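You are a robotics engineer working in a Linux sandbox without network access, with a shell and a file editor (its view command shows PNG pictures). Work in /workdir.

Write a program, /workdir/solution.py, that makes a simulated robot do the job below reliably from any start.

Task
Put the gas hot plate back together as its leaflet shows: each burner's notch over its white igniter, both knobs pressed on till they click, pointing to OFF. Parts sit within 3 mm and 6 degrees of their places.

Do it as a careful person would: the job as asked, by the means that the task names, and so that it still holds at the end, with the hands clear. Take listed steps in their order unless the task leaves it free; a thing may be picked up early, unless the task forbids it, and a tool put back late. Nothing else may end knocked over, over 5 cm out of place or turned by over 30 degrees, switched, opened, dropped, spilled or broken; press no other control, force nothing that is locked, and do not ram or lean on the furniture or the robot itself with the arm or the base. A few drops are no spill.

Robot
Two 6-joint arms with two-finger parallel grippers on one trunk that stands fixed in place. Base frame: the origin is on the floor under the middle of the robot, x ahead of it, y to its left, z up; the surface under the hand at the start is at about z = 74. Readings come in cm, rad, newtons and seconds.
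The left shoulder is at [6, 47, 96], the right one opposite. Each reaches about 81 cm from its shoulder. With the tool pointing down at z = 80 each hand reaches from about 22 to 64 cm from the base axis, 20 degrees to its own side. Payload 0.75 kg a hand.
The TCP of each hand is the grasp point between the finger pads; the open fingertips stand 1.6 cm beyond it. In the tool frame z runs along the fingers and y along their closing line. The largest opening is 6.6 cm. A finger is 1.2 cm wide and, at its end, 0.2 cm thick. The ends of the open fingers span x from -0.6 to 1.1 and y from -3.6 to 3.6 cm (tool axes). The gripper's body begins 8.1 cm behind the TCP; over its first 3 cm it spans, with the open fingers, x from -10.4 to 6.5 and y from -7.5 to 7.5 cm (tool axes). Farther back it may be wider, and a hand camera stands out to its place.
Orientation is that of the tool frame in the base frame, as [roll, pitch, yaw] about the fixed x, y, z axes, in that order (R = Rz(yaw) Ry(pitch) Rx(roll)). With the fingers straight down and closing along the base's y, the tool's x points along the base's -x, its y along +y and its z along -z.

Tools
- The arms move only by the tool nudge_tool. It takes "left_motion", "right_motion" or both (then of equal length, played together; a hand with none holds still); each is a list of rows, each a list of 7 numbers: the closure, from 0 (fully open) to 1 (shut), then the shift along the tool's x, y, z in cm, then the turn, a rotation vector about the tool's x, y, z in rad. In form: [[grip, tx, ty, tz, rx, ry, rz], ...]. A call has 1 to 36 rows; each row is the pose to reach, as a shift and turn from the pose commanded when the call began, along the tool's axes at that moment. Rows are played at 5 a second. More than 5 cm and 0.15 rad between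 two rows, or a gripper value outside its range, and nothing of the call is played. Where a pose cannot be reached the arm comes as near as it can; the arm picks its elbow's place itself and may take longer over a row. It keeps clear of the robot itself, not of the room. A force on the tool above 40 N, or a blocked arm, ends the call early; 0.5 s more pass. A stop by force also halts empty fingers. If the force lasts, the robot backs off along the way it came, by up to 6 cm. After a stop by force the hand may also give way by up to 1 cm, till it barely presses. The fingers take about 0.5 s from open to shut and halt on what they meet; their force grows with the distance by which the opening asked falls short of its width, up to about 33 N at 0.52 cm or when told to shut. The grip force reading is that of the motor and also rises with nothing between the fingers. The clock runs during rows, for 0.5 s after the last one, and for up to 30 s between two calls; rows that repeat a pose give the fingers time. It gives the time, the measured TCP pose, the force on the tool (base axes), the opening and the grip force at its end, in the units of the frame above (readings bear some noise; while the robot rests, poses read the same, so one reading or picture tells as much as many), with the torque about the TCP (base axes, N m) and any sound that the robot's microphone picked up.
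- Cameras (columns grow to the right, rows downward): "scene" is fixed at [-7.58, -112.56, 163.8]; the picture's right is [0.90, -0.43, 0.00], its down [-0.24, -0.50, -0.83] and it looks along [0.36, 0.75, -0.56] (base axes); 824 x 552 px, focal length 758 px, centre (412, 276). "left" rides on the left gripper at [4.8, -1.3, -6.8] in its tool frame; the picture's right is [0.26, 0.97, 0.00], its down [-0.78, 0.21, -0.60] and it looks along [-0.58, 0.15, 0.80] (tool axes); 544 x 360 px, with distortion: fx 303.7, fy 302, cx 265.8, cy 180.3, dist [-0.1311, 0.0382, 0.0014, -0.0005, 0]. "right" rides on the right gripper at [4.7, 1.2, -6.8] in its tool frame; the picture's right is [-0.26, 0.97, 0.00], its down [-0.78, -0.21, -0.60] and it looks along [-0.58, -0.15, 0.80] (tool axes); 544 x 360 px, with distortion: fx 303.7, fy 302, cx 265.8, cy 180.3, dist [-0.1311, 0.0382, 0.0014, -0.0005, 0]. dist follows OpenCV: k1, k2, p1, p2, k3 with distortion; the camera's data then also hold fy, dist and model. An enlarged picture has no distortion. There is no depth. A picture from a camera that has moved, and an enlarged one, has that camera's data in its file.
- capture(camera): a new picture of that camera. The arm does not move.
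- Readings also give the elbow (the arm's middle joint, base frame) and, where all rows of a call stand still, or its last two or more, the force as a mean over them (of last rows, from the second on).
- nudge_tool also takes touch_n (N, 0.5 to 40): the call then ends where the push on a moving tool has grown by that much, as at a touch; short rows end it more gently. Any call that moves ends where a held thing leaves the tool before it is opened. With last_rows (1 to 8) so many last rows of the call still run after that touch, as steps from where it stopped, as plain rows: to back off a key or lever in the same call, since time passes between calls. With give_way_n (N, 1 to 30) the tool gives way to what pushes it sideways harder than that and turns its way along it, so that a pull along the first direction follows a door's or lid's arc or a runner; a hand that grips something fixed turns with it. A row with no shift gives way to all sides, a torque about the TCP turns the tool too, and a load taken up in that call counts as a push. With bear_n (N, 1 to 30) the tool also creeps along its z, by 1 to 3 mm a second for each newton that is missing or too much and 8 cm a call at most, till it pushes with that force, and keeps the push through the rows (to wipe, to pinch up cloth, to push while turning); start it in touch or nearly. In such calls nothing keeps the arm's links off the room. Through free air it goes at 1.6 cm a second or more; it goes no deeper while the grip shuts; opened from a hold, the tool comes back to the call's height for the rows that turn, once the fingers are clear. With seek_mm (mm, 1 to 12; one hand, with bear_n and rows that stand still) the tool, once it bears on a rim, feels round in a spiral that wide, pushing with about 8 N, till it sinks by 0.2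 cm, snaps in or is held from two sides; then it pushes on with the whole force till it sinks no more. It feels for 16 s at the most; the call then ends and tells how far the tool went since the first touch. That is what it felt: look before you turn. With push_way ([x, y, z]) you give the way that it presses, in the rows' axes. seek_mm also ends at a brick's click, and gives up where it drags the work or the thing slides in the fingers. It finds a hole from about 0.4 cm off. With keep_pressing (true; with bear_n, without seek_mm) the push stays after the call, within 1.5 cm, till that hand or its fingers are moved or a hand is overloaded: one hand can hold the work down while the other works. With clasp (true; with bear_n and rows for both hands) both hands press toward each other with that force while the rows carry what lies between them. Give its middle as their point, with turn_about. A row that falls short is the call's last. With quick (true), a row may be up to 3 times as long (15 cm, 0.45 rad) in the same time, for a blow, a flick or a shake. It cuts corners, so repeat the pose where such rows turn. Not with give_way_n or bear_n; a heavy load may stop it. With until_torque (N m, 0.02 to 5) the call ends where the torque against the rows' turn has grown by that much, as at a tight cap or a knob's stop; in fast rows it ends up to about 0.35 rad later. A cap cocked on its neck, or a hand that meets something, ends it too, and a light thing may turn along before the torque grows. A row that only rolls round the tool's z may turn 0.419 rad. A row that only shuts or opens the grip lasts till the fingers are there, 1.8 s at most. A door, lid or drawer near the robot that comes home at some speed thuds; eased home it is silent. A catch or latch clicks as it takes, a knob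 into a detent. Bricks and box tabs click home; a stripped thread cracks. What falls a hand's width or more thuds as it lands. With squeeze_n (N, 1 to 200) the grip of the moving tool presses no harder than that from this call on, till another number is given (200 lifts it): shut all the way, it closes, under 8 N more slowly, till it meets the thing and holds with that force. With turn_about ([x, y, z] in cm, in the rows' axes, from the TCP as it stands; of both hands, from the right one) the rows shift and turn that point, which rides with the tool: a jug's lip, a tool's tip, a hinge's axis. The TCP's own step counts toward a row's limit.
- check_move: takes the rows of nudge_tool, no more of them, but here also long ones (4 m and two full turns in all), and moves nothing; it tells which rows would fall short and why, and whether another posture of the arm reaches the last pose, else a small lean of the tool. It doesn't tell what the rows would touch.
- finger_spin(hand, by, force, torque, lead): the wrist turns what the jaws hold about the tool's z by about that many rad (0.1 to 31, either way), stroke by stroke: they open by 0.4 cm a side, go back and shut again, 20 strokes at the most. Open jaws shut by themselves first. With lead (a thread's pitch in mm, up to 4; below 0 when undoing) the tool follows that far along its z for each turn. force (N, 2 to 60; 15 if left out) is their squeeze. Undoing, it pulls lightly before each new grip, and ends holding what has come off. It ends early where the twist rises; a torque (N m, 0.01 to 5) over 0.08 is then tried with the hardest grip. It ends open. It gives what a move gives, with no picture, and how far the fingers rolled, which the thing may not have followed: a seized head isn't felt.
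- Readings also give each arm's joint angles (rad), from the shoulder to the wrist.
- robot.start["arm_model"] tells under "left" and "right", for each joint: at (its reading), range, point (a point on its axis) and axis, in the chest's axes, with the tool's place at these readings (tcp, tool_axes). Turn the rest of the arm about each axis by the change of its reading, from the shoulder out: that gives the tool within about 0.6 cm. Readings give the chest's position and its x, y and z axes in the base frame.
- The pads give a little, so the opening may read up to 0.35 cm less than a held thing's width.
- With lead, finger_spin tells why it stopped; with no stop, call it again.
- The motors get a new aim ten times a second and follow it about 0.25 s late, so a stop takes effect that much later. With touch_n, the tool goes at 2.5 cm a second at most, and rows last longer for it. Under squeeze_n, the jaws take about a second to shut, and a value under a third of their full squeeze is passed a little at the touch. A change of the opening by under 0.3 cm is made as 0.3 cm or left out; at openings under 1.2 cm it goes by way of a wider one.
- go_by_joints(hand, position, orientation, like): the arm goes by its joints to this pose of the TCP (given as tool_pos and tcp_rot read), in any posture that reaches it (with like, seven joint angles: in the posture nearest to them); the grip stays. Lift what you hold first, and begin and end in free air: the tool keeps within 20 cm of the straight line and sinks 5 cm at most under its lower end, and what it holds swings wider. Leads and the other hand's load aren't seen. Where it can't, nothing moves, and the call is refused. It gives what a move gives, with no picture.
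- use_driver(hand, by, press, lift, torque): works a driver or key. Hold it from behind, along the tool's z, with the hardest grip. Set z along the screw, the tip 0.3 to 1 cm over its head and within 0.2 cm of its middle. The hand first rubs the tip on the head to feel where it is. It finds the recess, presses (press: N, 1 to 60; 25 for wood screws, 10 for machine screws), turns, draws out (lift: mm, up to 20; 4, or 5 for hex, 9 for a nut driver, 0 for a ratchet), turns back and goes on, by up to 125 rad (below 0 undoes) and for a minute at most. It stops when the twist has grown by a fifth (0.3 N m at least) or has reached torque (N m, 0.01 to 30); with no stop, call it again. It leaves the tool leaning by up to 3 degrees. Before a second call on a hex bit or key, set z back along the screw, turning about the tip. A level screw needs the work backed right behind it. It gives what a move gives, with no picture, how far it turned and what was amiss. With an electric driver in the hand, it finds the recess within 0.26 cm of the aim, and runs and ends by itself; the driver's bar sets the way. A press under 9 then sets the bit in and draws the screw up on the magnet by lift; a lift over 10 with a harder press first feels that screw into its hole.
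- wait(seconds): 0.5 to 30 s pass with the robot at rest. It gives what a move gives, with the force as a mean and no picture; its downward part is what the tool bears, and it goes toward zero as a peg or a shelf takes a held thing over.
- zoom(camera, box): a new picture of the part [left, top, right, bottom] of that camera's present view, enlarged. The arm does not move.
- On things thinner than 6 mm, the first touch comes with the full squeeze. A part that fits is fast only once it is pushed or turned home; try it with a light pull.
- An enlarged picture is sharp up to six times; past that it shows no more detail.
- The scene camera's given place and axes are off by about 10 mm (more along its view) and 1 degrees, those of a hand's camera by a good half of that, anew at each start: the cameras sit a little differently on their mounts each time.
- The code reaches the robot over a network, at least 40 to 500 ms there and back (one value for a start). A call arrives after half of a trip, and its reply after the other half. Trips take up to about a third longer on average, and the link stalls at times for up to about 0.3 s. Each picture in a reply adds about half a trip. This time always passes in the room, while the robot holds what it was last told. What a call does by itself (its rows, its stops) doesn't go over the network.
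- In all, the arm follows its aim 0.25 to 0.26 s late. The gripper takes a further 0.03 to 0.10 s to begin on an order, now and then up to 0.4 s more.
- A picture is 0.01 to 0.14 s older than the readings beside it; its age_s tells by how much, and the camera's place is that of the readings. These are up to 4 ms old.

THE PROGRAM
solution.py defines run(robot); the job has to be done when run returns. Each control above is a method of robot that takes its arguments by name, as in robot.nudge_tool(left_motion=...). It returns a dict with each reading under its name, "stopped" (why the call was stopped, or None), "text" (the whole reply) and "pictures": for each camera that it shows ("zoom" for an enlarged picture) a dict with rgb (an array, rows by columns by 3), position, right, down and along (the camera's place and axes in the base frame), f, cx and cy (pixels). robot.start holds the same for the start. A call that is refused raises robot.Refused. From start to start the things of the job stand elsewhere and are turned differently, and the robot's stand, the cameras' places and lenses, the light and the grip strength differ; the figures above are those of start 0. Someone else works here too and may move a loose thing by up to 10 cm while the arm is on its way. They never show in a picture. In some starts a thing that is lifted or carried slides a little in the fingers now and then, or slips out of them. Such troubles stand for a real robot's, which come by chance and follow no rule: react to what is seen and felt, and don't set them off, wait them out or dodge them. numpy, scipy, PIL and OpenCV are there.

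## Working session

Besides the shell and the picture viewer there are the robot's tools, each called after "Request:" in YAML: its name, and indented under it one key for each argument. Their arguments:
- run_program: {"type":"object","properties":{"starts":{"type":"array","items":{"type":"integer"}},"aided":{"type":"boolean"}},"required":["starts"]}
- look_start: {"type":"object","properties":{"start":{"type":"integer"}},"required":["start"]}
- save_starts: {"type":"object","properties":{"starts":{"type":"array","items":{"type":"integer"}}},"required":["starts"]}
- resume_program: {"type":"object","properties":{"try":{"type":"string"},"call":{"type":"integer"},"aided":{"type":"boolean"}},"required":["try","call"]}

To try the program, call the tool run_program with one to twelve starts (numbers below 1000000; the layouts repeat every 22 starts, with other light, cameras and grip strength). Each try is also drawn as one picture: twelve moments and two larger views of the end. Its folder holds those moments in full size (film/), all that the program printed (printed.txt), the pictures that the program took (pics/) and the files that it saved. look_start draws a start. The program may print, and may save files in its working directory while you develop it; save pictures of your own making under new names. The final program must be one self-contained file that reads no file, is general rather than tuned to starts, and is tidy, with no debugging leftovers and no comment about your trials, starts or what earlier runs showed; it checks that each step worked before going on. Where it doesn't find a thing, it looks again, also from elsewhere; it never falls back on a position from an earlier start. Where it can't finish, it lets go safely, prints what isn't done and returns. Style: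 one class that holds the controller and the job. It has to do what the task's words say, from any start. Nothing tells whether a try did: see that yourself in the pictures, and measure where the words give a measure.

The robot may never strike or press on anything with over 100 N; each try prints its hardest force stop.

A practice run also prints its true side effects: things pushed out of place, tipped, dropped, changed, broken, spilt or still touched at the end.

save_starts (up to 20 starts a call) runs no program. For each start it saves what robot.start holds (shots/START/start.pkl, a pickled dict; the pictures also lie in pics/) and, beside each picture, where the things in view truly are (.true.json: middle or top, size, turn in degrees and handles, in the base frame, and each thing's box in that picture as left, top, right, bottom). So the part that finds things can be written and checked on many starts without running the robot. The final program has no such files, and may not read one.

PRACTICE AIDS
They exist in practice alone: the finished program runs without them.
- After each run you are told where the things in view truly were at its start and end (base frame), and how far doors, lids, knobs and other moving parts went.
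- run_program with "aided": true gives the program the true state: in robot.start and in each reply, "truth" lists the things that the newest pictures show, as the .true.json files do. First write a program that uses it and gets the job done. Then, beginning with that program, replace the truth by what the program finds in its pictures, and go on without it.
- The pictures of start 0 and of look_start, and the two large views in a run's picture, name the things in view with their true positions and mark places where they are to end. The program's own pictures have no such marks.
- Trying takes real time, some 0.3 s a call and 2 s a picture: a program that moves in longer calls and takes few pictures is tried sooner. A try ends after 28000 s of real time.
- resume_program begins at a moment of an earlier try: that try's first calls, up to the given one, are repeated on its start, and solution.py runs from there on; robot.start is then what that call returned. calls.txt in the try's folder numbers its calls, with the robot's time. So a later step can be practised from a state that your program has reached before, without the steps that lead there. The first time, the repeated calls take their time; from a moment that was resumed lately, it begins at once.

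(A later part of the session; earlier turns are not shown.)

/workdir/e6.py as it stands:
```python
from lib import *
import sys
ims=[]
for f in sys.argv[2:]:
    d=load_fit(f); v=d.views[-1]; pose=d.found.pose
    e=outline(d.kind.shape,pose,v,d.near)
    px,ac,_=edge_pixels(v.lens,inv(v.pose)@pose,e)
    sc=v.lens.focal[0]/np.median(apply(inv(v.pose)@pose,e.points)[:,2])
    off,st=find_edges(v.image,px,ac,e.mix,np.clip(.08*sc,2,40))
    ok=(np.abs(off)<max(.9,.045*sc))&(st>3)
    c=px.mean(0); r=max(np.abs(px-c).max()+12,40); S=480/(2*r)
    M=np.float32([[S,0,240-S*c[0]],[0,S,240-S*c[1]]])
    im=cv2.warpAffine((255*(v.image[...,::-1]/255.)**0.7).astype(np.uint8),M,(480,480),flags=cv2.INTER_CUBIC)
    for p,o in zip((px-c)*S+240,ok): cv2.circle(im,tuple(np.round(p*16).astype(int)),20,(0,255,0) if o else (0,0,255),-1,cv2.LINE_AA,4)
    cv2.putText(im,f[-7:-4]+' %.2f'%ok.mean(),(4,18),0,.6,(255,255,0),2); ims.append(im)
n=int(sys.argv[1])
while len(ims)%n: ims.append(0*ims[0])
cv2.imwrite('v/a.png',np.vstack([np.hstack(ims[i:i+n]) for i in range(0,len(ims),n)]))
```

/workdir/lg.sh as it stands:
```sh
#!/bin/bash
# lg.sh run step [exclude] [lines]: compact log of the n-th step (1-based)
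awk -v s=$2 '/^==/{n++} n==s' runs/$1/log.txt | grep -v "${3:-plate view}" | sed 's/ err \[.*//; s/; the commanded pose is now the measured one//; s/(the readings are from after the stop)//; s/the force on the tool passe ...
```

View /workdir/runs/041_start16/film.png

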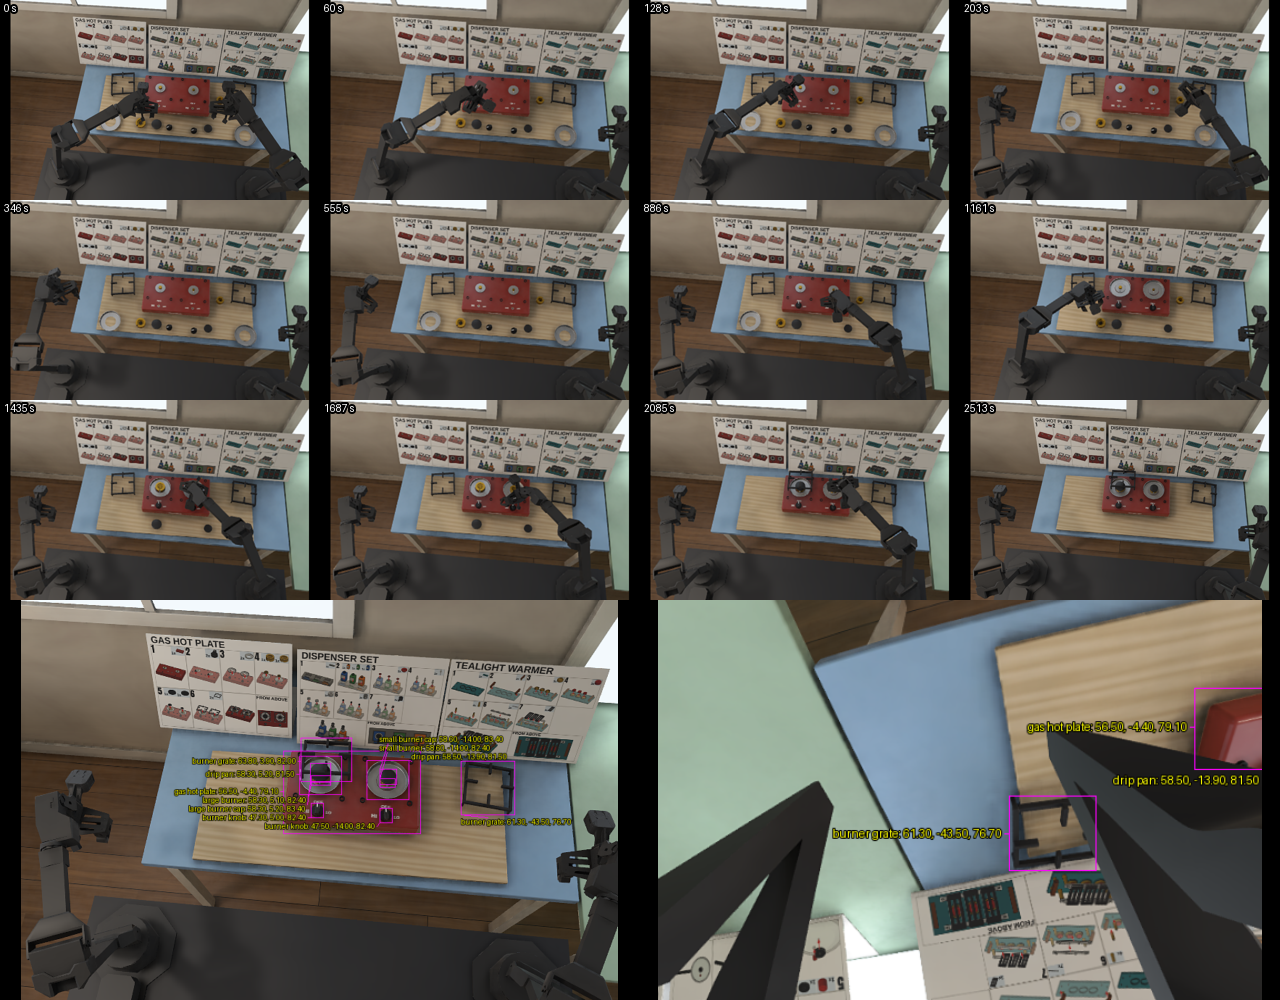

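```bash
cd /workdir; python e6.py 4 runs/041_start16/fit0{20,21,23,25}.pkl; ./lg.sh 041_start16 13 "plate 0" | cut -c1-3000
```

```text
== grate 9.5 1891.5|[fit100] grate 0.93 683 n1 [61.23 28.6 75.2 ] tilt 0.0 yaw 8.8|[fit101] grate 0.92 679 n1 [61.23 28.6 75.2 ] tilt 0.0 yaw 8.8|plan cost 2.9 left w3.6 lean 49 None [2.9 26.4 inf inf]|[fit102] grate 0.94 261 n1 [61.22 28.61 75.25] tilt 0.1 yaw 8.7|[fit103] grate 0.92 253 n1 [61.32 28.59 75.35] tilt 0.2 yaw 8.7|settle 0 miss 0.09 h 0.17|lower 0.01 [-0.23 -0.15 -0.04] [-7.9, 2.4, 5.2]|at grasp [0.049 0.251 0.11 -0.008 0.001 0.002]|width 3.57|[fit104] grate 0.97 119 n1 [61.49 28.68 78.81] tilt 0.4 yaw 8.8|held width 3.57 [-0.091 0.003 -0.16 0. 0.002 -0.007]|place tip 0 [0.51 0.86 1.15 0.98 0.91 1.53]|STOP stopped in row 29 (left hand): the held thing left the tool [0.51 0.65 1.09 0.92 0.97 1.62] [-10.6, 5.9, -3.4] fly travel|TROUBLE the left arm stopped: stopped in row 29 (left hand): the held thing left the tool|[fit105] grate 0.12 75 n14 [60.09 5.21 96.06] tilt 10.2 yaw 0.6|SURVEY 3 7|found grate 0.86 [62.4 6.3 80.4] tilt 18 yaw 3|[fit106] grate 0.86 564 n1 [62.37 6.29 80.4 ] tilt 17.5 yaw 3.4|[fit107] grate 0.86 566 n1 [62.37 6.29 80.4 ] tilt 17.5 yaw 3.4|plan cost 58.4 left w0.8 lean 46 None [inf 58.4 inf inf]|[fit108] grate 0.87 209 n1 [62.39 6.21 80.42] tilt 17.4 yaw 3.5|[fit109] grate 0.85 201 n1 [62.44 6.27 80.4 ] tilt 17.3 yaw 3.7|settle 0 miss 0.08 h 0.11|lower 0.09 [0.13 0.02 0.08] [7.6, -5.1, 3.8]|lower -0.11 [0.13 0.07 -0.07] [12.6, -9.9, 6.7]|at grasp [0.086 -0.064 0.129 0.006 0.007 -0.006]|width 0.8|[fit110] grate 0.55 39 n8 [62.45 6.36 80.32] tilt 17.5 yaw 4.0|[fit111] grate 0.90 53 n1 [62.24 6.2 80.46] tilt 16.0 yaw 1.9|held width 0.8 [-0.181 -0.008 -0.128 -0.03 0.019 0.021]|place tip 0 [0.82 0.73 1.43 -1.01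 0.7 -1.56]|STOP stopped in row 5 (left hand): 40 N [0.7 0.87 0.97 -0.44 0.96 -2.19] [5.8, -3.7, -1.0] fly travel|STOP stopped in row 5 (left hand): 40 N [0.7 0.87 0.96 -0.44 0.97 -2.2 ] [7.6, -5.7, -1.2] fly travel|STOP stopped in row 5 (left hand): 40 N [0.7 0.87 0.96 -0.43 0.98 -2.2 ] [5.3, -4.7, 0.1] fly travel|STOP stopped in row 5 (left hand): 40 N [0.7 0.86 0.95 -0.43 0.98 -2.21] [4.2, -3.2, -0.3] fly travel|STOP stopped in row 5 (left hand): 40 N [0.7 0.85 0.95 -0.43 0.98 -2.22] [1.9, -0.6, -2.8] fly travel|STOP stopped in row 5 (left hand): 40 N [0.7 0.85 0.93 -0.43 0.99 -2.23] [4.7, -4.2, -0.8] fly travel|STOP stopped in row 5 (left hand): 40 N [0.7 0.85 0.94 -0.43 0.99 -2.23] [5.9, -4.5, 0.4] fly travel|STOP stopped in row 5 (left hand): 40 N [0.7 0.84 0.93 -0.43 0.99 -2.24] [6.0, -4.8, 0.1] fly travel|STOP stopped in row 4 (left hand): 40 N [0.7 0.84 0.92 -0.42 1. -2.25] [6.6, -5.1, 0.6] fly travel|STOP stopped in row 4 (left hand): 40 N [0.7 0.83 0.93 -0.42 1. -2.25] [6.1, -4.8, 1.2] fly travel|STOP stopped in row 4 (left hand): 40 N [0.7 0.83 0.93 -0.42 1. -2.26] [1.3, -1.2, -0.1] fly travel|STOP stopped in row 4 (left hand): 40 N [0.7 0.83 0.92 -0.42 1. -2.27] [2.8, -3.2, -0.8] fly travel|TROUBLE the left arm is blocked|lower -1.67 [0.28 -0.3 0.59] [-1.5, 1.4, 2.4]|lower -2.14 [0.43 -0.38 0.58] [0
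```

View /workdir/v/a.png

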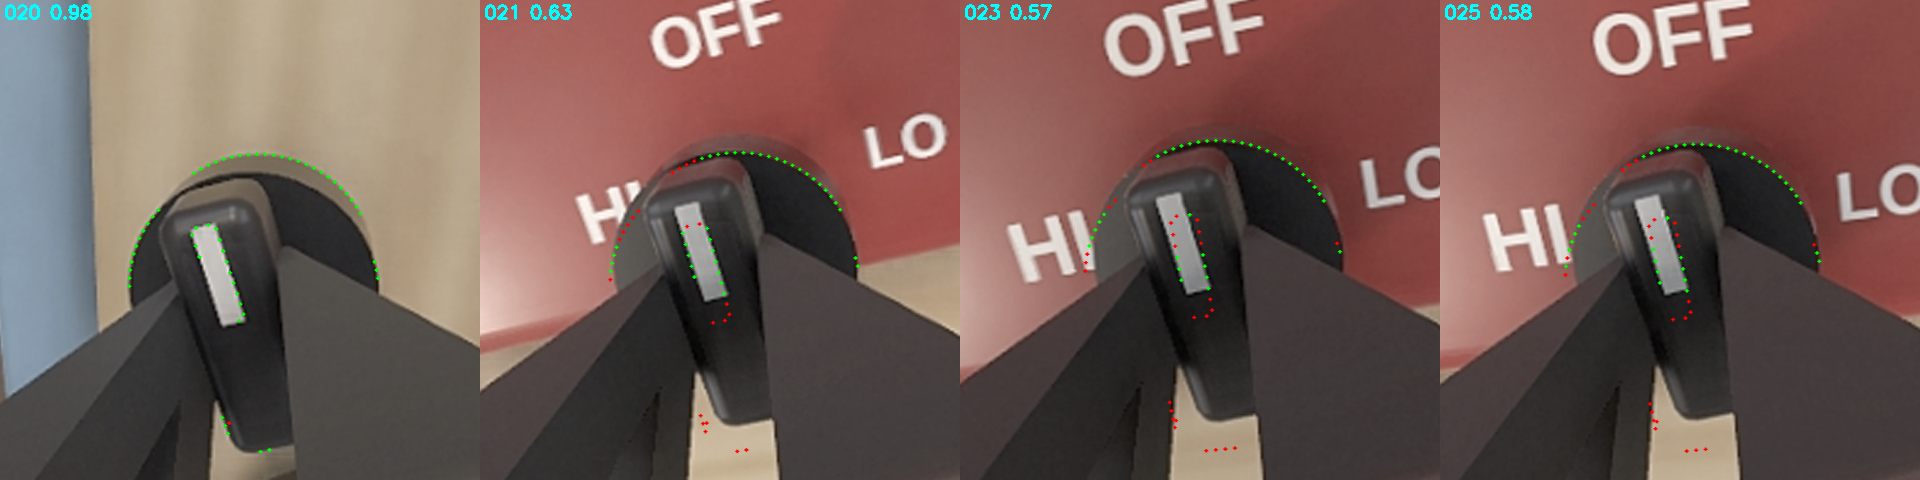

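```bash
cd /workdir; wc -l src/*.py; cat src/e_job.py
```

```text
  167 src/a_geometry.py
  197 src/b_shapes.py
  219 src/c_vision.py
  164 src/d_maps.py
  908 src/e_job.py
 1655 total
# ---------------------------------------------------------------- the job

UP = np.array([0.0, 0.0, 1.0])
PAD = shift(PAD_X, 0, 1.0)
RUN_UP = DEG * np.array([0.7, 1.6, 1.5, 1.2, 1.6, 1.2])
SEEN, CLEAR = 0.55, 0.78


def log(*a): #DBG
    with open("log.txt", "a") as f: print(*a, file=f) #DBG
class Trouble(Exception):
    """A step did not go as planned."""


class Stopped(Trouble):
    """The robot ended a motion on its force reading, which the joints' friction alone can bring about."""


class Moved(Trouble):
    """A thing does not show where it was."""


def middle_of(part):
    return (part.pose @ shift(0, 0, part.kind.height / 2))[:3, 3]


def approach(part, grip):
    """The direction from which the hand comes down on a part, and how far off it lines up."""
    return part.pose[:3, Z] if tilt_of(part.pose) > 10 * DEG else UP, part.kind.height + 1 - min(grip.low, 1)


class HotPlateJob:
    """Drives both arms through the steps of the leaflet."""

    def __init__(self, robot):
        self.robot, self.state = robot, robot.start
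        self.plate, self.board, self.parts = None, None, []
        self.seats = [Record(kind=kind, pose=shift(0, y, 0) @ kind.seat, part=None, done=False, failed_grasps=[])
                      for kind, y in STEPS]
        for seat, next_on_top in zip(self.seats, [None, None, *self.seats[4:], None, None]):
            seat.cover = next_on_top
        self.arms = []
        for name, side in (("left", LEFT), ("right", RIGHT)):
            arm = Record(name=name, side=side, offsets=np.zeros(6), base=np.zeros(3), mount=MOUNT[side],
                         opening=FULL_OPENING, part=None, lag=np.zeros(6), sense=np.ones(6), up=UP,
                         in_step=False, parked=False)
            self.read(arm)
            arm.aim = arm.joints
            self.arms.append(arm)

    # ------------------------------------------------------------ readings

    def read(self, arm):
        pose = shift(*self.state[f"{arm.name}_tool_pos"])
        pose[:3, :3] = Rotation.from_euler("xyz", self.state[f"{arm.name}_tcp_rot"]).as_matrix()
        arm.joints, arm.width = inverse(arm.side, pose), self.state[f"{arm.name}_grip_width"]

    @staticmethod
    def tool_at(arm, joints):
        return shift(*arm.base) @ forward(arm.side, joints + arm.offsets)

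    def tool(self, arm):
        """Where the tool truly is."""
        return self.tool_at(arm, arm.joints)

    @staticmethod
    def solve(arm, tool):
        """The joint readings at which the tool is truly at this pose."""
        return inverse(arm.side, shift(*-arm.base) @ tool) - arm.offsets

    def look(self, arm, around=None, radius=0.0):
        """A picture from the hand camera, enlarged around a point if one is given."""
        if around is None:
            picture = self.robot.capture(camera=arm.name)["pictures"][arm.name]
        else:
            local = apply(inv(self.tool(arm) @ arm.mount), around[None])[0]
            size = np.array(arm.size[::-1])
            half = size / 2 * np.clip(2 * radius * arm.lens.focal[1] / max(local[Z], 1) / size[1], 0.36, 0.98)
            middle = np.clip(project(arm.lens, local), half, size - half)
            box = np.r_[middle - half, middle + half]
            picture = self.robot.zoom(camera=arm.name, box=box.round().astype(int).tolist())["pictures"]["zoom"]
        lens = Record(focal=np.array([picture["f"], picture.get("fy", picture["f"])]),
                      centre=np.array([picture["cx"], picture["cy"]]) - 0.5,
                      distortion=np.array(picture.get("dist", np.zeros(5)), float))
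        image = np.float32(picture["rgb"])
        if around is None:
            arm.lens, arm.size = lens, image.shape[:2]
        return Record(image=image, lens=lens, pose=self.tool(arm) @ arm.mount, arm=arm, joints=arm.joints,
                      free=free_of_fingers(image.shape, lens, arm.mount, arm.width))

    # ------------------------------------------------------------ motion

    def play(self, arm, waypoints):
        """Runs the arm through these joint angles, in rows short enough for the robot."""
        path = [arm.aim]
        for joints in waypoints:
            poses = forward(arm.side, np.linspace(path[-1], joints, 9))
            moves = 8 * to_vector(inv(poses[:-1]) @ poses[1:])
            rows = 1 + int(max(norm(moves[:, :3], axis=1).max() / 3.5, norm(moves[:, 3:], axis=1).max() / 0.12))
            path += list(np.linspace(path[-1], joints, rows + 1)[1:])
        closure = 1 - arm.opening / FULL_OPENING
        arm.parked = False
        for first in range(0, len(path) - 1, 30):
            stretch = np.array(path[first:first + 31])
            poses = forward(arm.side, stretch)
            rows = [[closure, *row] for row in to_vector(inv(poses[0]) @ poses[1:]).tolist()]
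            self.state = self.robot.nudge_tool(**{f"{arm.name}_motion": rows})
            self.read(arm)
            if arm.part and arm.part.kind is KNOB and re.search("heard.*(snap|click)", self.state["text"]):
                arm.part.clicked = True
            if "heard" in self.state["text"]: log("      " + re.search("heard.*", self.state["text"])[0]) #DBG
            miss, stopped = to_vector(inv(poses[-1]) @ forward(arm.side, arm.joints)), self.state["stopped"]
            if stopped or norm(miss[:3]) > 8 or norm(miss[3:]) > 0.2:
                log("      STOP", stopped, arm.joints.round(2), self.state[arm.name + "_ft_force"], sys._getframe(1).f_code.co_name, sys._getframe(2).f_code.co_name) #DBG
                arm.aim, arm.in_step = arm.joints, False
                if arm.part and stopped and "left the tool" in stopped:
                    self.note_release(arm)
                if stopped and "force" in stopped:
                    raise Stopped(f"the {arm.name} arm was stopped by force")
                raise Trouble(f"the {arm.name} arm stopped: {stopped or 'it fell short'}")
            arm.aim = stretch[-1]

    def get_in_step(self, arm):
        """Rows count from the robot's commanded pose; one absolute move makes that known again."""
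        if not arm.in_step:
            pose = forward(arm.side, arm.aim)
            self.state = self.robot.go_by_joints(
                hand=arm.name, position=pose[:3, 3].tolist(), like=np.insert(arm.aim, 2, 0).tolist(),
                orientation=Rotation.from_matrix(pose[:3, :3]).as_euler("xyz").tolist())
            self.read(arm)
            arm.in_step = not self.state["stopped"]

    def set_opening(self, arm, opening):
        arm.opening = min(opening, FULL_OPENING)
        self.play(arm, [arm.aim] * 3)

    def travel(self, arm, tool):
        """Brings the tool to a pose through free air, with the other arm out of the way."""
        for other in self.arms:
            if other is not arm and not other.parked:
                self.park(other)
        self.fly(arm, self.solve(arm, tool))

    def park(self, arm):
        self.fly(arm, inverse(arm.side, shift(27, -55 * arm.side, 104) @ hand_pose(np.pi, 0)))
        arm.parked = True

    def fly(self, arm, joints):
        """Goes to a posture, lifting the shoulder wherever things are near.

        With a heavy part the shoulder goes up first, rests on the way across and comes down last.
        """
        hull = hand_hull(arm.side, arm.width)[0]
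        if arm.part:
            hull = np.vstack([hull, apply(inv(arm.grasp), arm.part.kind.shape.edges[::5, :3])])
        heights, band = self.flying_heights(), FRICTION * [0, 1, 1, 0, 0, 0]
        for attempt in range(12):
            path = np.linspace(arm.joints, joints, 2 + int(np.abs(joints - arm.joints) @ [25, 25, 15, 8, 8, 6]))
            for _ in range(3):
                points = apply(self.tool_at(arm, path), hull)
                lever = norm(points[..., :2] - shoulder(arm.side)[:2], axis=-1)
                lacking = (heights[cells_of(points)] + min(attempt, 4) - points[..., Z]) / np.maximum(lever, 25)
                path[:, 1] -= maximum_filter1d(np.clip(lacking.max(1), 0, 0.2), 7)
                if self.laden(arm):
                    path[:, 1] = path[:, 1].min()
            across = path - band
            if self.laden(arm):
                path[:, 2] -= 2 * DEG
                across = path + band * np.sign(joints[2] - arm.joints[2])
            with suppress(Stopped):
                self.play(arm, [*[path[0] - band] * 3, *across, across[-1], *[joints + band] * 3] - self.sag(arm))
                return self.get_in_step(arm)
        raise Trouble(f"the {arm.name} arm is blocked")

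    @staticmethod
    def laden(arm):
        return arm.part is not None and arm.part.kind is GRATE

    def overloaded(self, arm):
        return self.laden(arm) and too_far_to_lift(arm.joints)

    def sag(self, arm):
        return SAG + HEAVY_SAG * self.laden(arm)

    def lead(self, arm, direction):
        """How far the aim must lie ahead of the joints: going down (1), at rest (0) or going up (-1)."""
        return direction * arm.sense * FRICTION - self.sag(arm) + arm.lag

    def line_up(self, arm, goal):
        """Comes down on a tool pose with a run-up, so that each joint's friction always acts the same way."""
        joints = self.solve(arm, goal)
        start = joints - arm.sense * RUN_UP
        aims = np.vstack([[start + self.lead(arm, -1)] * 4, np.linspace(start, joints, 11) + self.lead(arm, 1)])
        if self.overloaded(arm):
            aims[:, 1] = np.maximum(aims[:, 1], arm.joints[1] - 3.2 * DEG)
        self.play(arm, aims)
        return joints - arm.joints

    def settle_over(self, arm, target, probes, tolerance):
        """Lines the tool up until the probes (tool frame) lie over their places.

        target() looks and gives the tool pose that is wanted; the last one is returned.
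        """
        goal, arm.lag = target(), np.zeros(6)
        arm.sense = np.where(self.solve(arm, shift(*-arm.up) @ goal) < self.solve(arm, goal), -1, 1)
        arm.sense[[1, 2, 4]] = 1, 1, -1
        for attempt in range(10):
            if self.solve(arm, goal)[2] < JOINT_LOW[2] + 0.3:
                break
            with suppress(Stopped):
                error = self.line_up(arm, goal)
                goal = target()
                miss = norm(np.cross(apply(self.tool(arm), probes) - apply(goal, probes), arm.up), axis=1).max()
                log(f"      settle {attempt} miss {miss:.2f} h {self.height_over(arm, goal):.2f} err", np.round(error / DEG, 2)) #DBG
                height = self.height_over(arm, goal)
                if miss < tolerance * (1 + 0.15 * attempt) and (-0.45 < height or self.overloaded(arm)) and height < 0.45:
                    return goal
                arm.lag = np.clip(arm.lag + error * (0.4 if attempt else 0.7), -2 * DEG, 2 * DEG)
        raise Trouble(f"the {arm.name} hand could not be lined up")

    def glide(self, arm, goal, heights, direction):
        """Moves the tool along its way of approach, to these heights over a pose."""
        self.play(arm, self.solve(arm, shift(*np.outer(arm.up, heights)) @ goal) + self.lead(arm, direction))

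    def height_over(self, arm, goal):
        return (self.tool(arm) - goal)[:3, 3] @ arm.up

    def aimed_height(self, arm, goal):
        return (self.tool_at(arm, arm.aim - self.lead(arm, 1)) - goal)[:3, 3] @ arm.up

    def lower(self, arm, goal, beyond=0.5):
        """Lowers the tool onto a pose, aiming at most so far beyond it; gives the height that is left."""
        aim = self.aimed_height(arm, goal)
        limit = aim - self.height_over(arm, goal) - beyond
        with suppress(Stopped):
            while aim > limit and self.height_over(arm, goal) > 0.07:
                end = max(aim - max(self.height_over(arm, goal) - 0.12, 0.2), limit)
                self.glide(arm, goal, np.linspace(aim, end, 2 + int((aim - end) / 0.25))[1:], 1)
                aim = end
                log("      lower", round(aim, 2), (self.tool(arm) - goal)[:3, 3].round(2), self.state[arm.name + "_ft_force"]) #DBG
        return self.height_over(arm, goal)

    def press(self, arm, goal):
        """Pushes the held knob ever harder until its click is heard."""
        aim = self.aimed_height(arm, goal)
        with suppress(Stopped):
            while aim > -4 and not arm.part.clicked:
                aim -= 0.3
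                self.glide(arm, goal, [aim + 0.15, aim], 1)
                log("      press", round(aim, 2), (self.tool(arm) - goal)[:3, 3].round(2), self.state[arm.name + "_ft_force"]) #DBG

    def rise(self, arm, height):
        if self.overloaded(arm):
            return None
        goal = shift(*height * arm.up) @ self.tool(arm)
        for _ in range(4):
            with suppress(Stopped):
                start = min(self.height_over(arm, goal), 0)
                return self.glide(arm, goal, np.linspace(start, 0, 2 + int(-start / 0.5)), -1)
        raise Trouble(f"the {arm.name} hand is stuck")

    # ------------------------------------------------------------ room

    def is_held(self, part):
        return any(arm.part is part for arm in self.arms)

    def terrain(self, without=None):
        """Map of the height of the things on the table, the leaflets behind it and the robot's platform."""
        heights = np.full(MAP_X.shape, self.board[Z, 3])
        if without is not None:
            up, origin = without.pose[:3, 2:].T
            underside = origin[Z] - ((MAP_X - origin[X]) * up[X] + (MAP_Y - origin[Y]) * up[Y]) / max(up[Z], 0.3)
            heights = np.where(distance_from(without.pose) < without.kind.radius + 4,
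                               np.clip(underside, heights - BOARD_THICKNESS, heights), heights)
        leaflets = np.minimum(TABLE_Z + 2 * (MAP_X - self.board[X, 3] - BOARD_HALF[X] - 7), TABLE_Z + 28)
        heights = np.maximum.reduce([heights, leaflets, heights_of(PLATE, self.plate, 23)])
        heights[MAP_X < PLATFORM_X] = PLATFORM_Z
        for part in self.parts:
            if part is not without and not self.is_held(part):
                heights = np.maximum(heights, heights_of(part.kind.shape, part.pose, part.kind.radius + 2))
        return np.float32(heights)

    def flying_heights(self):
        if self.plate is None:
            return np.full(MAP_X.shape, TABLE_Z + 16)
        return np.maximum(widen(self.terrain(), 2.5) + 1.5, self.plate[Z, 3] + 0.5)

    def room(self, part):
        """The terrain for handling a part, widened a little and a lot."""
        heights = self.terrain(part)
        for seat in self.seats:
            heights[(distance_from(self.plate @ seat.pose) < 3.1) & (heights < self.plate[Z, 3] + 2.2)] = self.plate[Z, 3]
        return widen(heights, 0.25), widen(heights, 1.25)

    def tool_costs(self, arm, tools, opening, room, overload=0.0):
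        """Cost of tool poses by posture and by the room for the hand; infinite where they won't do."""
< truncated lines 304-635 >
...ear & (beyond_board(self.board, points) < -0.4)).all(1)]

    def seat_costs(self, arm, seat, hands, opening, room):
        """Tool poses that seat a part held by each of the grasps, level or a little tipped, and their costs."""
        tips = np.reshape(seat.kind.tips, (-1, 1, 1))
        tools = (shift(0, 0, seat.kind.radius * tips) @ self.turned_seats(seat)[:, None] @ hands
                 @ PAD @ turn(Y, tips) @ inv(PAD))
        costs = self.tool_costs(arm, tools, opening, room, 2 * (seat.kind is GRATE)) + 12 * tips
        return tools.reshape(-1, len(hands), 4, 4), costs.reshape(-1, len(hands))

    def take_costs(self, arm, seat, grip, room):
        """Cost of each grasp of a grip on the seat's part as it lies; those like a failed one cost more."""
        part = seat.part
        tools, (up, hover) = part.pose @ grip.hands, approach(part, grip)
        overload = 30 * (part.kind is GRATE and not self.is_near(seat))
        costs = grip.costs + np.maximum(self.tool_costs(arm, tools, grip.opening, room, overload),
                                        self.tool_costs(arm, shift(*hover * up) @ tools, FULL_OPENING, room))
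        for failed_arm, tool in seat.failed_grasps:
            likeness = np.exp(-norm(to_vector(inv(tool) @ tools) * [0.2, 0.2, 0.2, 2, 2, 2], axis=1) ** 2)
            costs += 8 * likeness * (failed_arm is arm)
        return costs

    def plan(self, seat, regrasp_cost):
        """How to take a seat's part: the arm, the grip and the grasp, and the spot to set it down at first, if any."""
        part = seat.part
        room = self.room(part)
        ways = [Record(arm=arm, grip=grip, take=self.take_costs(arm, seat, grip, room),
                       put=np.where(grip.seats, self.seat_costs(arm, seat, grip.hands, grip.opening, room)[1].min(0), np.inf))
                for arm in self.arms for grip in part.kind.grips]
        options = [((way.take + way.put).min(), way, (way.take + way.put).argmin(), None) for way in ways]

        def by_way_of(spots, way, end):
            """Each of some good grasps for one end of the way, with its cost for each spot."""
            for index in np.argsort(end)[:150:len(end) // 400 + 1]:
                if np.isfinite(end[index]):
                    tools = shift(0, 0, -0.1) @ spots @ way.grip.hands[index]
                    yield index, end[index] + self.tool_costs(
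                        way.arm, tools, way.grip.opening, room, 30 * (part.kind is GRATE))

        if min(option[0] for option in options) > regrasp_cost + 2 and len(spots := self.free_spots(part)):
            onward = np.full(len(spots), np.inf)
            for way in ways:
                for _, costs in by_way_of(spots, way, way.put + way.grip.costs):
                    onward = np.minimum(onward, costs)
            onward += regrasp_cost + 0.01 * norm((spots - part.pose)[:, :2, 3], axis=1)
            options += [((costs + onward).min(), way, index, spots[(costs + onward).argmin()])
                        for way in ways for index, costs in by_way_of(spots, way, way.take)]
        cost, way, index, spot = min(options, key=lambda option: option[0])
        log(f"   plan cost {cost:.1f} {way.arm.name} w{way.grip.width} lean {np.arcsin(way.grip.hands[index][2, 0]) / DEG:.0f}", None if spot is None else spot[:2, 3], np.round([o[0] for o in options[:len(ways)]], 1)) #DBG
        if not np.isfinite(cost):
            raise Trouble(f"the {part.kind.name} cannot be brought to its place")
        return way.arm, way.grip, way.grip.hands[index], spot

    def room_for_held(self, arm):
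        """The room with a little allowance, since a part never lies in the fingers quite as planned."""
        return [heights - 0.3 for heights in self.room(arm.part)]

    @staticmethod
    def best_for_held(arm, tools, costs):
        """The held part's pose at the best of these tool poses."""
        if not np.isfinite(costs).any():
            raise Trouble(f"the {arm.part.kind.name} cannot be put down as it is held")
        return tools.reshape(-1, 4, 4)[costs.argmin()] @ inv(arm.grasp)

    # ------------------------------------------------------------ handling

    def pick(self, arm, part, grip, grasp):
        """Takes a part with the tool at this pose in its frame, and lifts it."""
        kind = part.kind
        arm.up, hover = approach(part, grip)

        def target():
            view = self.look(arm, middle_of(part), kind.radius + 1.5)
            if not self.track(part, view, [0.3, 0.3, 0.1, 0.004, 0.004, 0.03]):
                raise Moved(f"the {kind.name} is no longer where it lay")
            return shift(*hover * arm.up) @ part.pose @ grasp

        self.travel(arm, shift(0, 0, 1.5) @ shift(*hover * arm.up) @ part.pose @ grasp)
        goal = shift(*-hover * arm.up) @ self.settle_over(arm, target, PAD[None, :3, 3], 0.14)
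        self.set_opening(arm, grip.opening)
        if self.lower(arm, goal) > 0.35:
            raise Trouble(f"the fingers did not get down around the {kind.name}")
        log("   at grasp", to_vector(inv(goal) @ self.tool(arm)).round(3)) #DBG
        slip = to_vector(inv(self.tool(arm) @ PAD) @ goal @ PAD) * [1, 0, 1, 0, 1, 0]
        self.set_opening(arm, 0)
        log("   width", arm.width) #DBG
        if abs(arm.width - grip.width) > 0.45:
            raise Trouble(f"the fingers did not close on the {kind.name}")
        arm.part, arm.grip, arm.planned, arm.grasp, arm.slip, arm.up = part, grip, grasp, grasp, slip, UP
        self.rise(arm, 3)
        self.measure_held(arm, self.look(arm))

    def hold_over(self, arm, seat):
        """Lines the held part up just over its seat; gives the tool pose that seats it."""
        kind = seat.kind
        hover = kind.entry + 0.8
        choices = self.seat_costs(arm, seat, arm.grasp[None], arm.grip.opening, self.room_for_held(arm))
        place = inv(self.plate) @ self.best_for_held(arm, *choices)
        log(f"   place tip {tilt_of(place) / DEG:.0f}", self.solve(arm, self.plate @ place @ arm.grasp).round(2)) #DBG

        def target():
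            view = self.look(arm)
            self.measure_held(arm, view)
            plate = self.plate_in([view])
            if plate is None:
                raise Moved("the hot plate is no longer where it stood")
            return shift(0, 0, hover) @ plate @ place @ arm.grasp

        if not (self.overloaded(arm) and self.is_near(seat)):
            self.travel(arm, shift(0, 0, hover + 2.5) @ self.plate @ place @ arm.grasp)
        radius = kind.radius if kind.turns <= 4 else 0
        probes = apply(inv(arm.grasp), ring(radius, 0, 4))
        return shift(0, 0, -hover) @ self.settle_over(arm, target, probes, 0.07 + 0.005 * radius)

    def put_on(self, arm, seat):
        """Sets the held part into its seat and lets go."""
        part = arm.part
        for _ in range(2):
            try:
                goal = self.hold_over(arm, seat)
            except Moved:
                self.follow_plate()
                goal = self.hold_over(arm, seat)
            is_in = self.lower(arm, goal, 0.7) < 0.28
            if is_in and seat.kind is KNOB:
                self.press(arm, goal)
            if part.clicked if seat.kind is KNOB else is_in:
                self.release(arm)
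                part.pose = self.plate @ seat.pose @ turn(Z, yaw_of(inv(self.plate @ seat.pose) @ part.pose))
                return
            log("   NOT IN") #DBG
            self.rise(arm, 2.5)
        raise Trouble(f"the {seat.kind.name} does not go into its place")

    def lay_down(self, arm, spot=None):
        """Lays the held part on the board, on the nearest free spot if none is given."""
        if spot is None:
            tools = self.free_spots(arm.part) @ arm.grasp
            costs = self.tool_costs(arm, tools, arm.grip.opening, self.room_for_held(arm), 30 * self.laden(arm))
            spot = self.best_for_held(arm, tools, costs + 0.1 * norm((tools - self.tool(arm))[:, :2, 3], axis=1))
        goal = spot @ arm.grasp
        self.travel(arm, shift(0, 0, 4) @ goal)
        self.settle_over(arm, lambda: shift(0, 0, 1.5) @ goal, PAD[None, :3, 3], 0.4)
        self.lower(arm, shift(0, 0, -0.1) @ goal)
        self.release(arm)

    def set_down_here(self, arm):
        """Lowers the held part onto whatever lies under it."""
        points = apply(self.tool(arm) @ inv(arm.grasp), arm.part.kind.shape.edges[:, :3])
        gap = (points[:, Z] - self.terrain()[cells_of(points)]).min()
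        self.lower(arm, shift(0, 0, -max(gap, 0)) @ self.tool(arm))

    def note_release(self, arm):
        arm.part.pose, arm.part = self.tool(arm) @ inv(arm.grasp), None

    def release(self, arm):
        """Takes the push out of the joints, lets go and draws the hand back."""
        opening = arm.grip.opening if arm.part else arm.width + 1
        if arm.part:
            self.note_release(arm)
        with suppress(Stopped):
            self.play(arm, [arm.joints + self.lead(arm, 0)])
        self.set_opening(arm, opening)
        self.rise(arm, 4)
        self.set_opening(arm, FULL_OPENING)
        arm.up = UP

    def recover(self):
        """Leaves both hands empty, open and in free air."""
        for arm in self.arms:
            if arm.part and arm.width < arm.grip.width - 0.6:
                self.note_release(arm)
            with suppress(Trouble, self.robot.Refused):
                if arm.part and not arm.part.clicked and not self.overloaded(arm):
                    self.lay_down(arm)
            with suppress(Trouble, self.robot.Refused):
                if arm.part:
                    self.set_down_here(arm)
            with suppress(Trouble, self.robot.Refused):
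                if arm.opening < FULL_OPENING:
                    self.release(arm)

    # ------------------------------------------------------------ the steps

    def find_part(self, seat):
        """Gives the seat the nearest part of its kind, measured afresh; returns the views, or None if there is none."""
        kind, last_seen = seat.kind, None
        for distance in (31, 27, 33, 24, 29):
            if last_seen is not None:
                self.search(distance_from(last_seen) < 11 + kind.radius, distance)
            if self.is_missing(kind):
                self.search(self.around_board(8), distance)
            free = [part for part in self.parts if part.kind is kind
                    and all(other is seat or other.part is not part for other in self.seats)]
            last_seen = None
            if free:
                seat.part = min(free, key=lambda part: norm((part.pose - self.plate @ seat.pose)[:3, 3]))
                if views := self.study(seat.part):
                    return views
                last_seen, self.parts = seat.part.pose, [part for part in self.parts if part is not seat.part]
        return None

    def move_part(self, seat, regrasp_cost):
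        """Takes a seat's part to its place, or to a better spot on the board; tells whether it went to its place."""
        arm, grip, grasp, spot = self.plan(seat, regrasp_cost)
        seat.failed_grasps.append((arm, seat.part.pose @ grasp))
        self.pick(arm, seat.part, grip, grasp)
        seat.failed_grasps.pop()
        if spot is not None:
            self.lay_down(arm, spot)
            return False
        self.put_on(arm, seat)
        view = self.look(arm)
        return self.track(seat.part, view, [0.3, 0.3, 0.3, 0.04, 0.04, 0.06]) and self.is_seated(seat, [view])

    def install(self, seat):
        """Carries out one step of the leaflet, trying again after any trouble; tells whether it is done."""
        regrasp_cost = 4
        for _ in range(9):
            if seat.part and seat.part.clicked:
                print("A knob has clicked on for good, but could not be seen to point to OFF.")
                return True
            try:
                views = self.find_part(seat)
                if not views:
                    print(f"No {seat.kind.name} was found.")
                    return False
                if self.is_seated(seat, views):
                    return True
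                if seat.cover and seat.cover.done and self.find_part(seat.cover):
                    self.move_part(seat.cover, -1000)
                    seat.cover.done = False
                elif self.move_part(seat, regrasp_cost):
                    return True
                else: log("   not seated yet") #DBG
                regrasp_cost += 5
            except (Trouble, self.robot.Refused) as trouble:
                print(f"Trying again: {trouble}.")
                log(f"   TROUBLE {trouble}") #DBG
                self.recover()
        return False

    def run(self):
        """Goes through the leaflet; pans and burners are checked again before the caps go on, the rest at the end."""
        try:
            for arm in self.arms:
                self.park(arm)
            self.calibrate()
            self.take_stock()
            for seat in self.seats[:6] + self.seats[2:] + self.seats[6:]:
                log("==", seat.kind.name, seat.pose[Y, 3], self.state["time"]) #DBG
                seat.done = self.install(seat)
                if not seat.done:
                    break
        except (Trouble, self.robot.Refused) as trouble:
            print(trouble)
        self.recover()
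        for arm in self.arms:
            with suppress(Trouble, self.robot.Refused):
                self.park(arm)
        left = [seat.kind.name for seat in self.seats if not seat.done]
        print("Not done: " + ", ".join(left) if left else "The hot plate is together.")
    def note(self, text): #DBG
        log("   NOTE", text); print(text) #DBG
    def show(self, view, part, text): #DBG
        self.shown = getattr(self, "shown", 0) + 1 #DBG
        log(f"      [fit{self.shown}] {text}", part.pose[:3, 3].round(2), f"tilt {tilt_of(part.pose) / DEG:.1f} yaw {yaw_of(part.pose) / DEG:.1f}") #DBG
    def pack(self, views): #DBG
        return [dict(png=cv2.imencode(".png", np.uint8(v.image))[1], lens=v.lens, pose=v.pose, free=np.packbits(v.free), mount=v.arm.mount, width=v.arm.width) for v in views] #DBG
    def dump(self, part, views, doubt, pivot, near, found): #DBG
        names = lambda shape: next((k.name for k, _ in STEPS if k.shape is shape), "plate") #DBG
        pickle.dump(dict(kind=part.kind.name, guess=part.pose, views=self.pack(views), doubt=doubt, pivot=pivot, near=[(names(a), b) for a, b in near], found=found), open(f"fit{getattr(self, 'shown', 0) + 1:03d}.pkl", "wb")) #DBG
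    def dump_survey(self, views): #DBG
        self.surveys = getattr(self, "surveys", 0) + 1 #DBG
        log("   SURVEY", self.surveys, len(views)) #DBG
        pickle.dump(dict(views=self.pack(views), plate=self.plate, parts=[(p.kind.name, p.pose) for p in self.parts], board=self.board), open(f"survey{self.surveys}.pkl", "wb")) #DBG


def run(robot):
    np.set_printoptions(precision=3, suppress=True, linewidth=170) #DBG
    HotPlateJob(robot).run()
```

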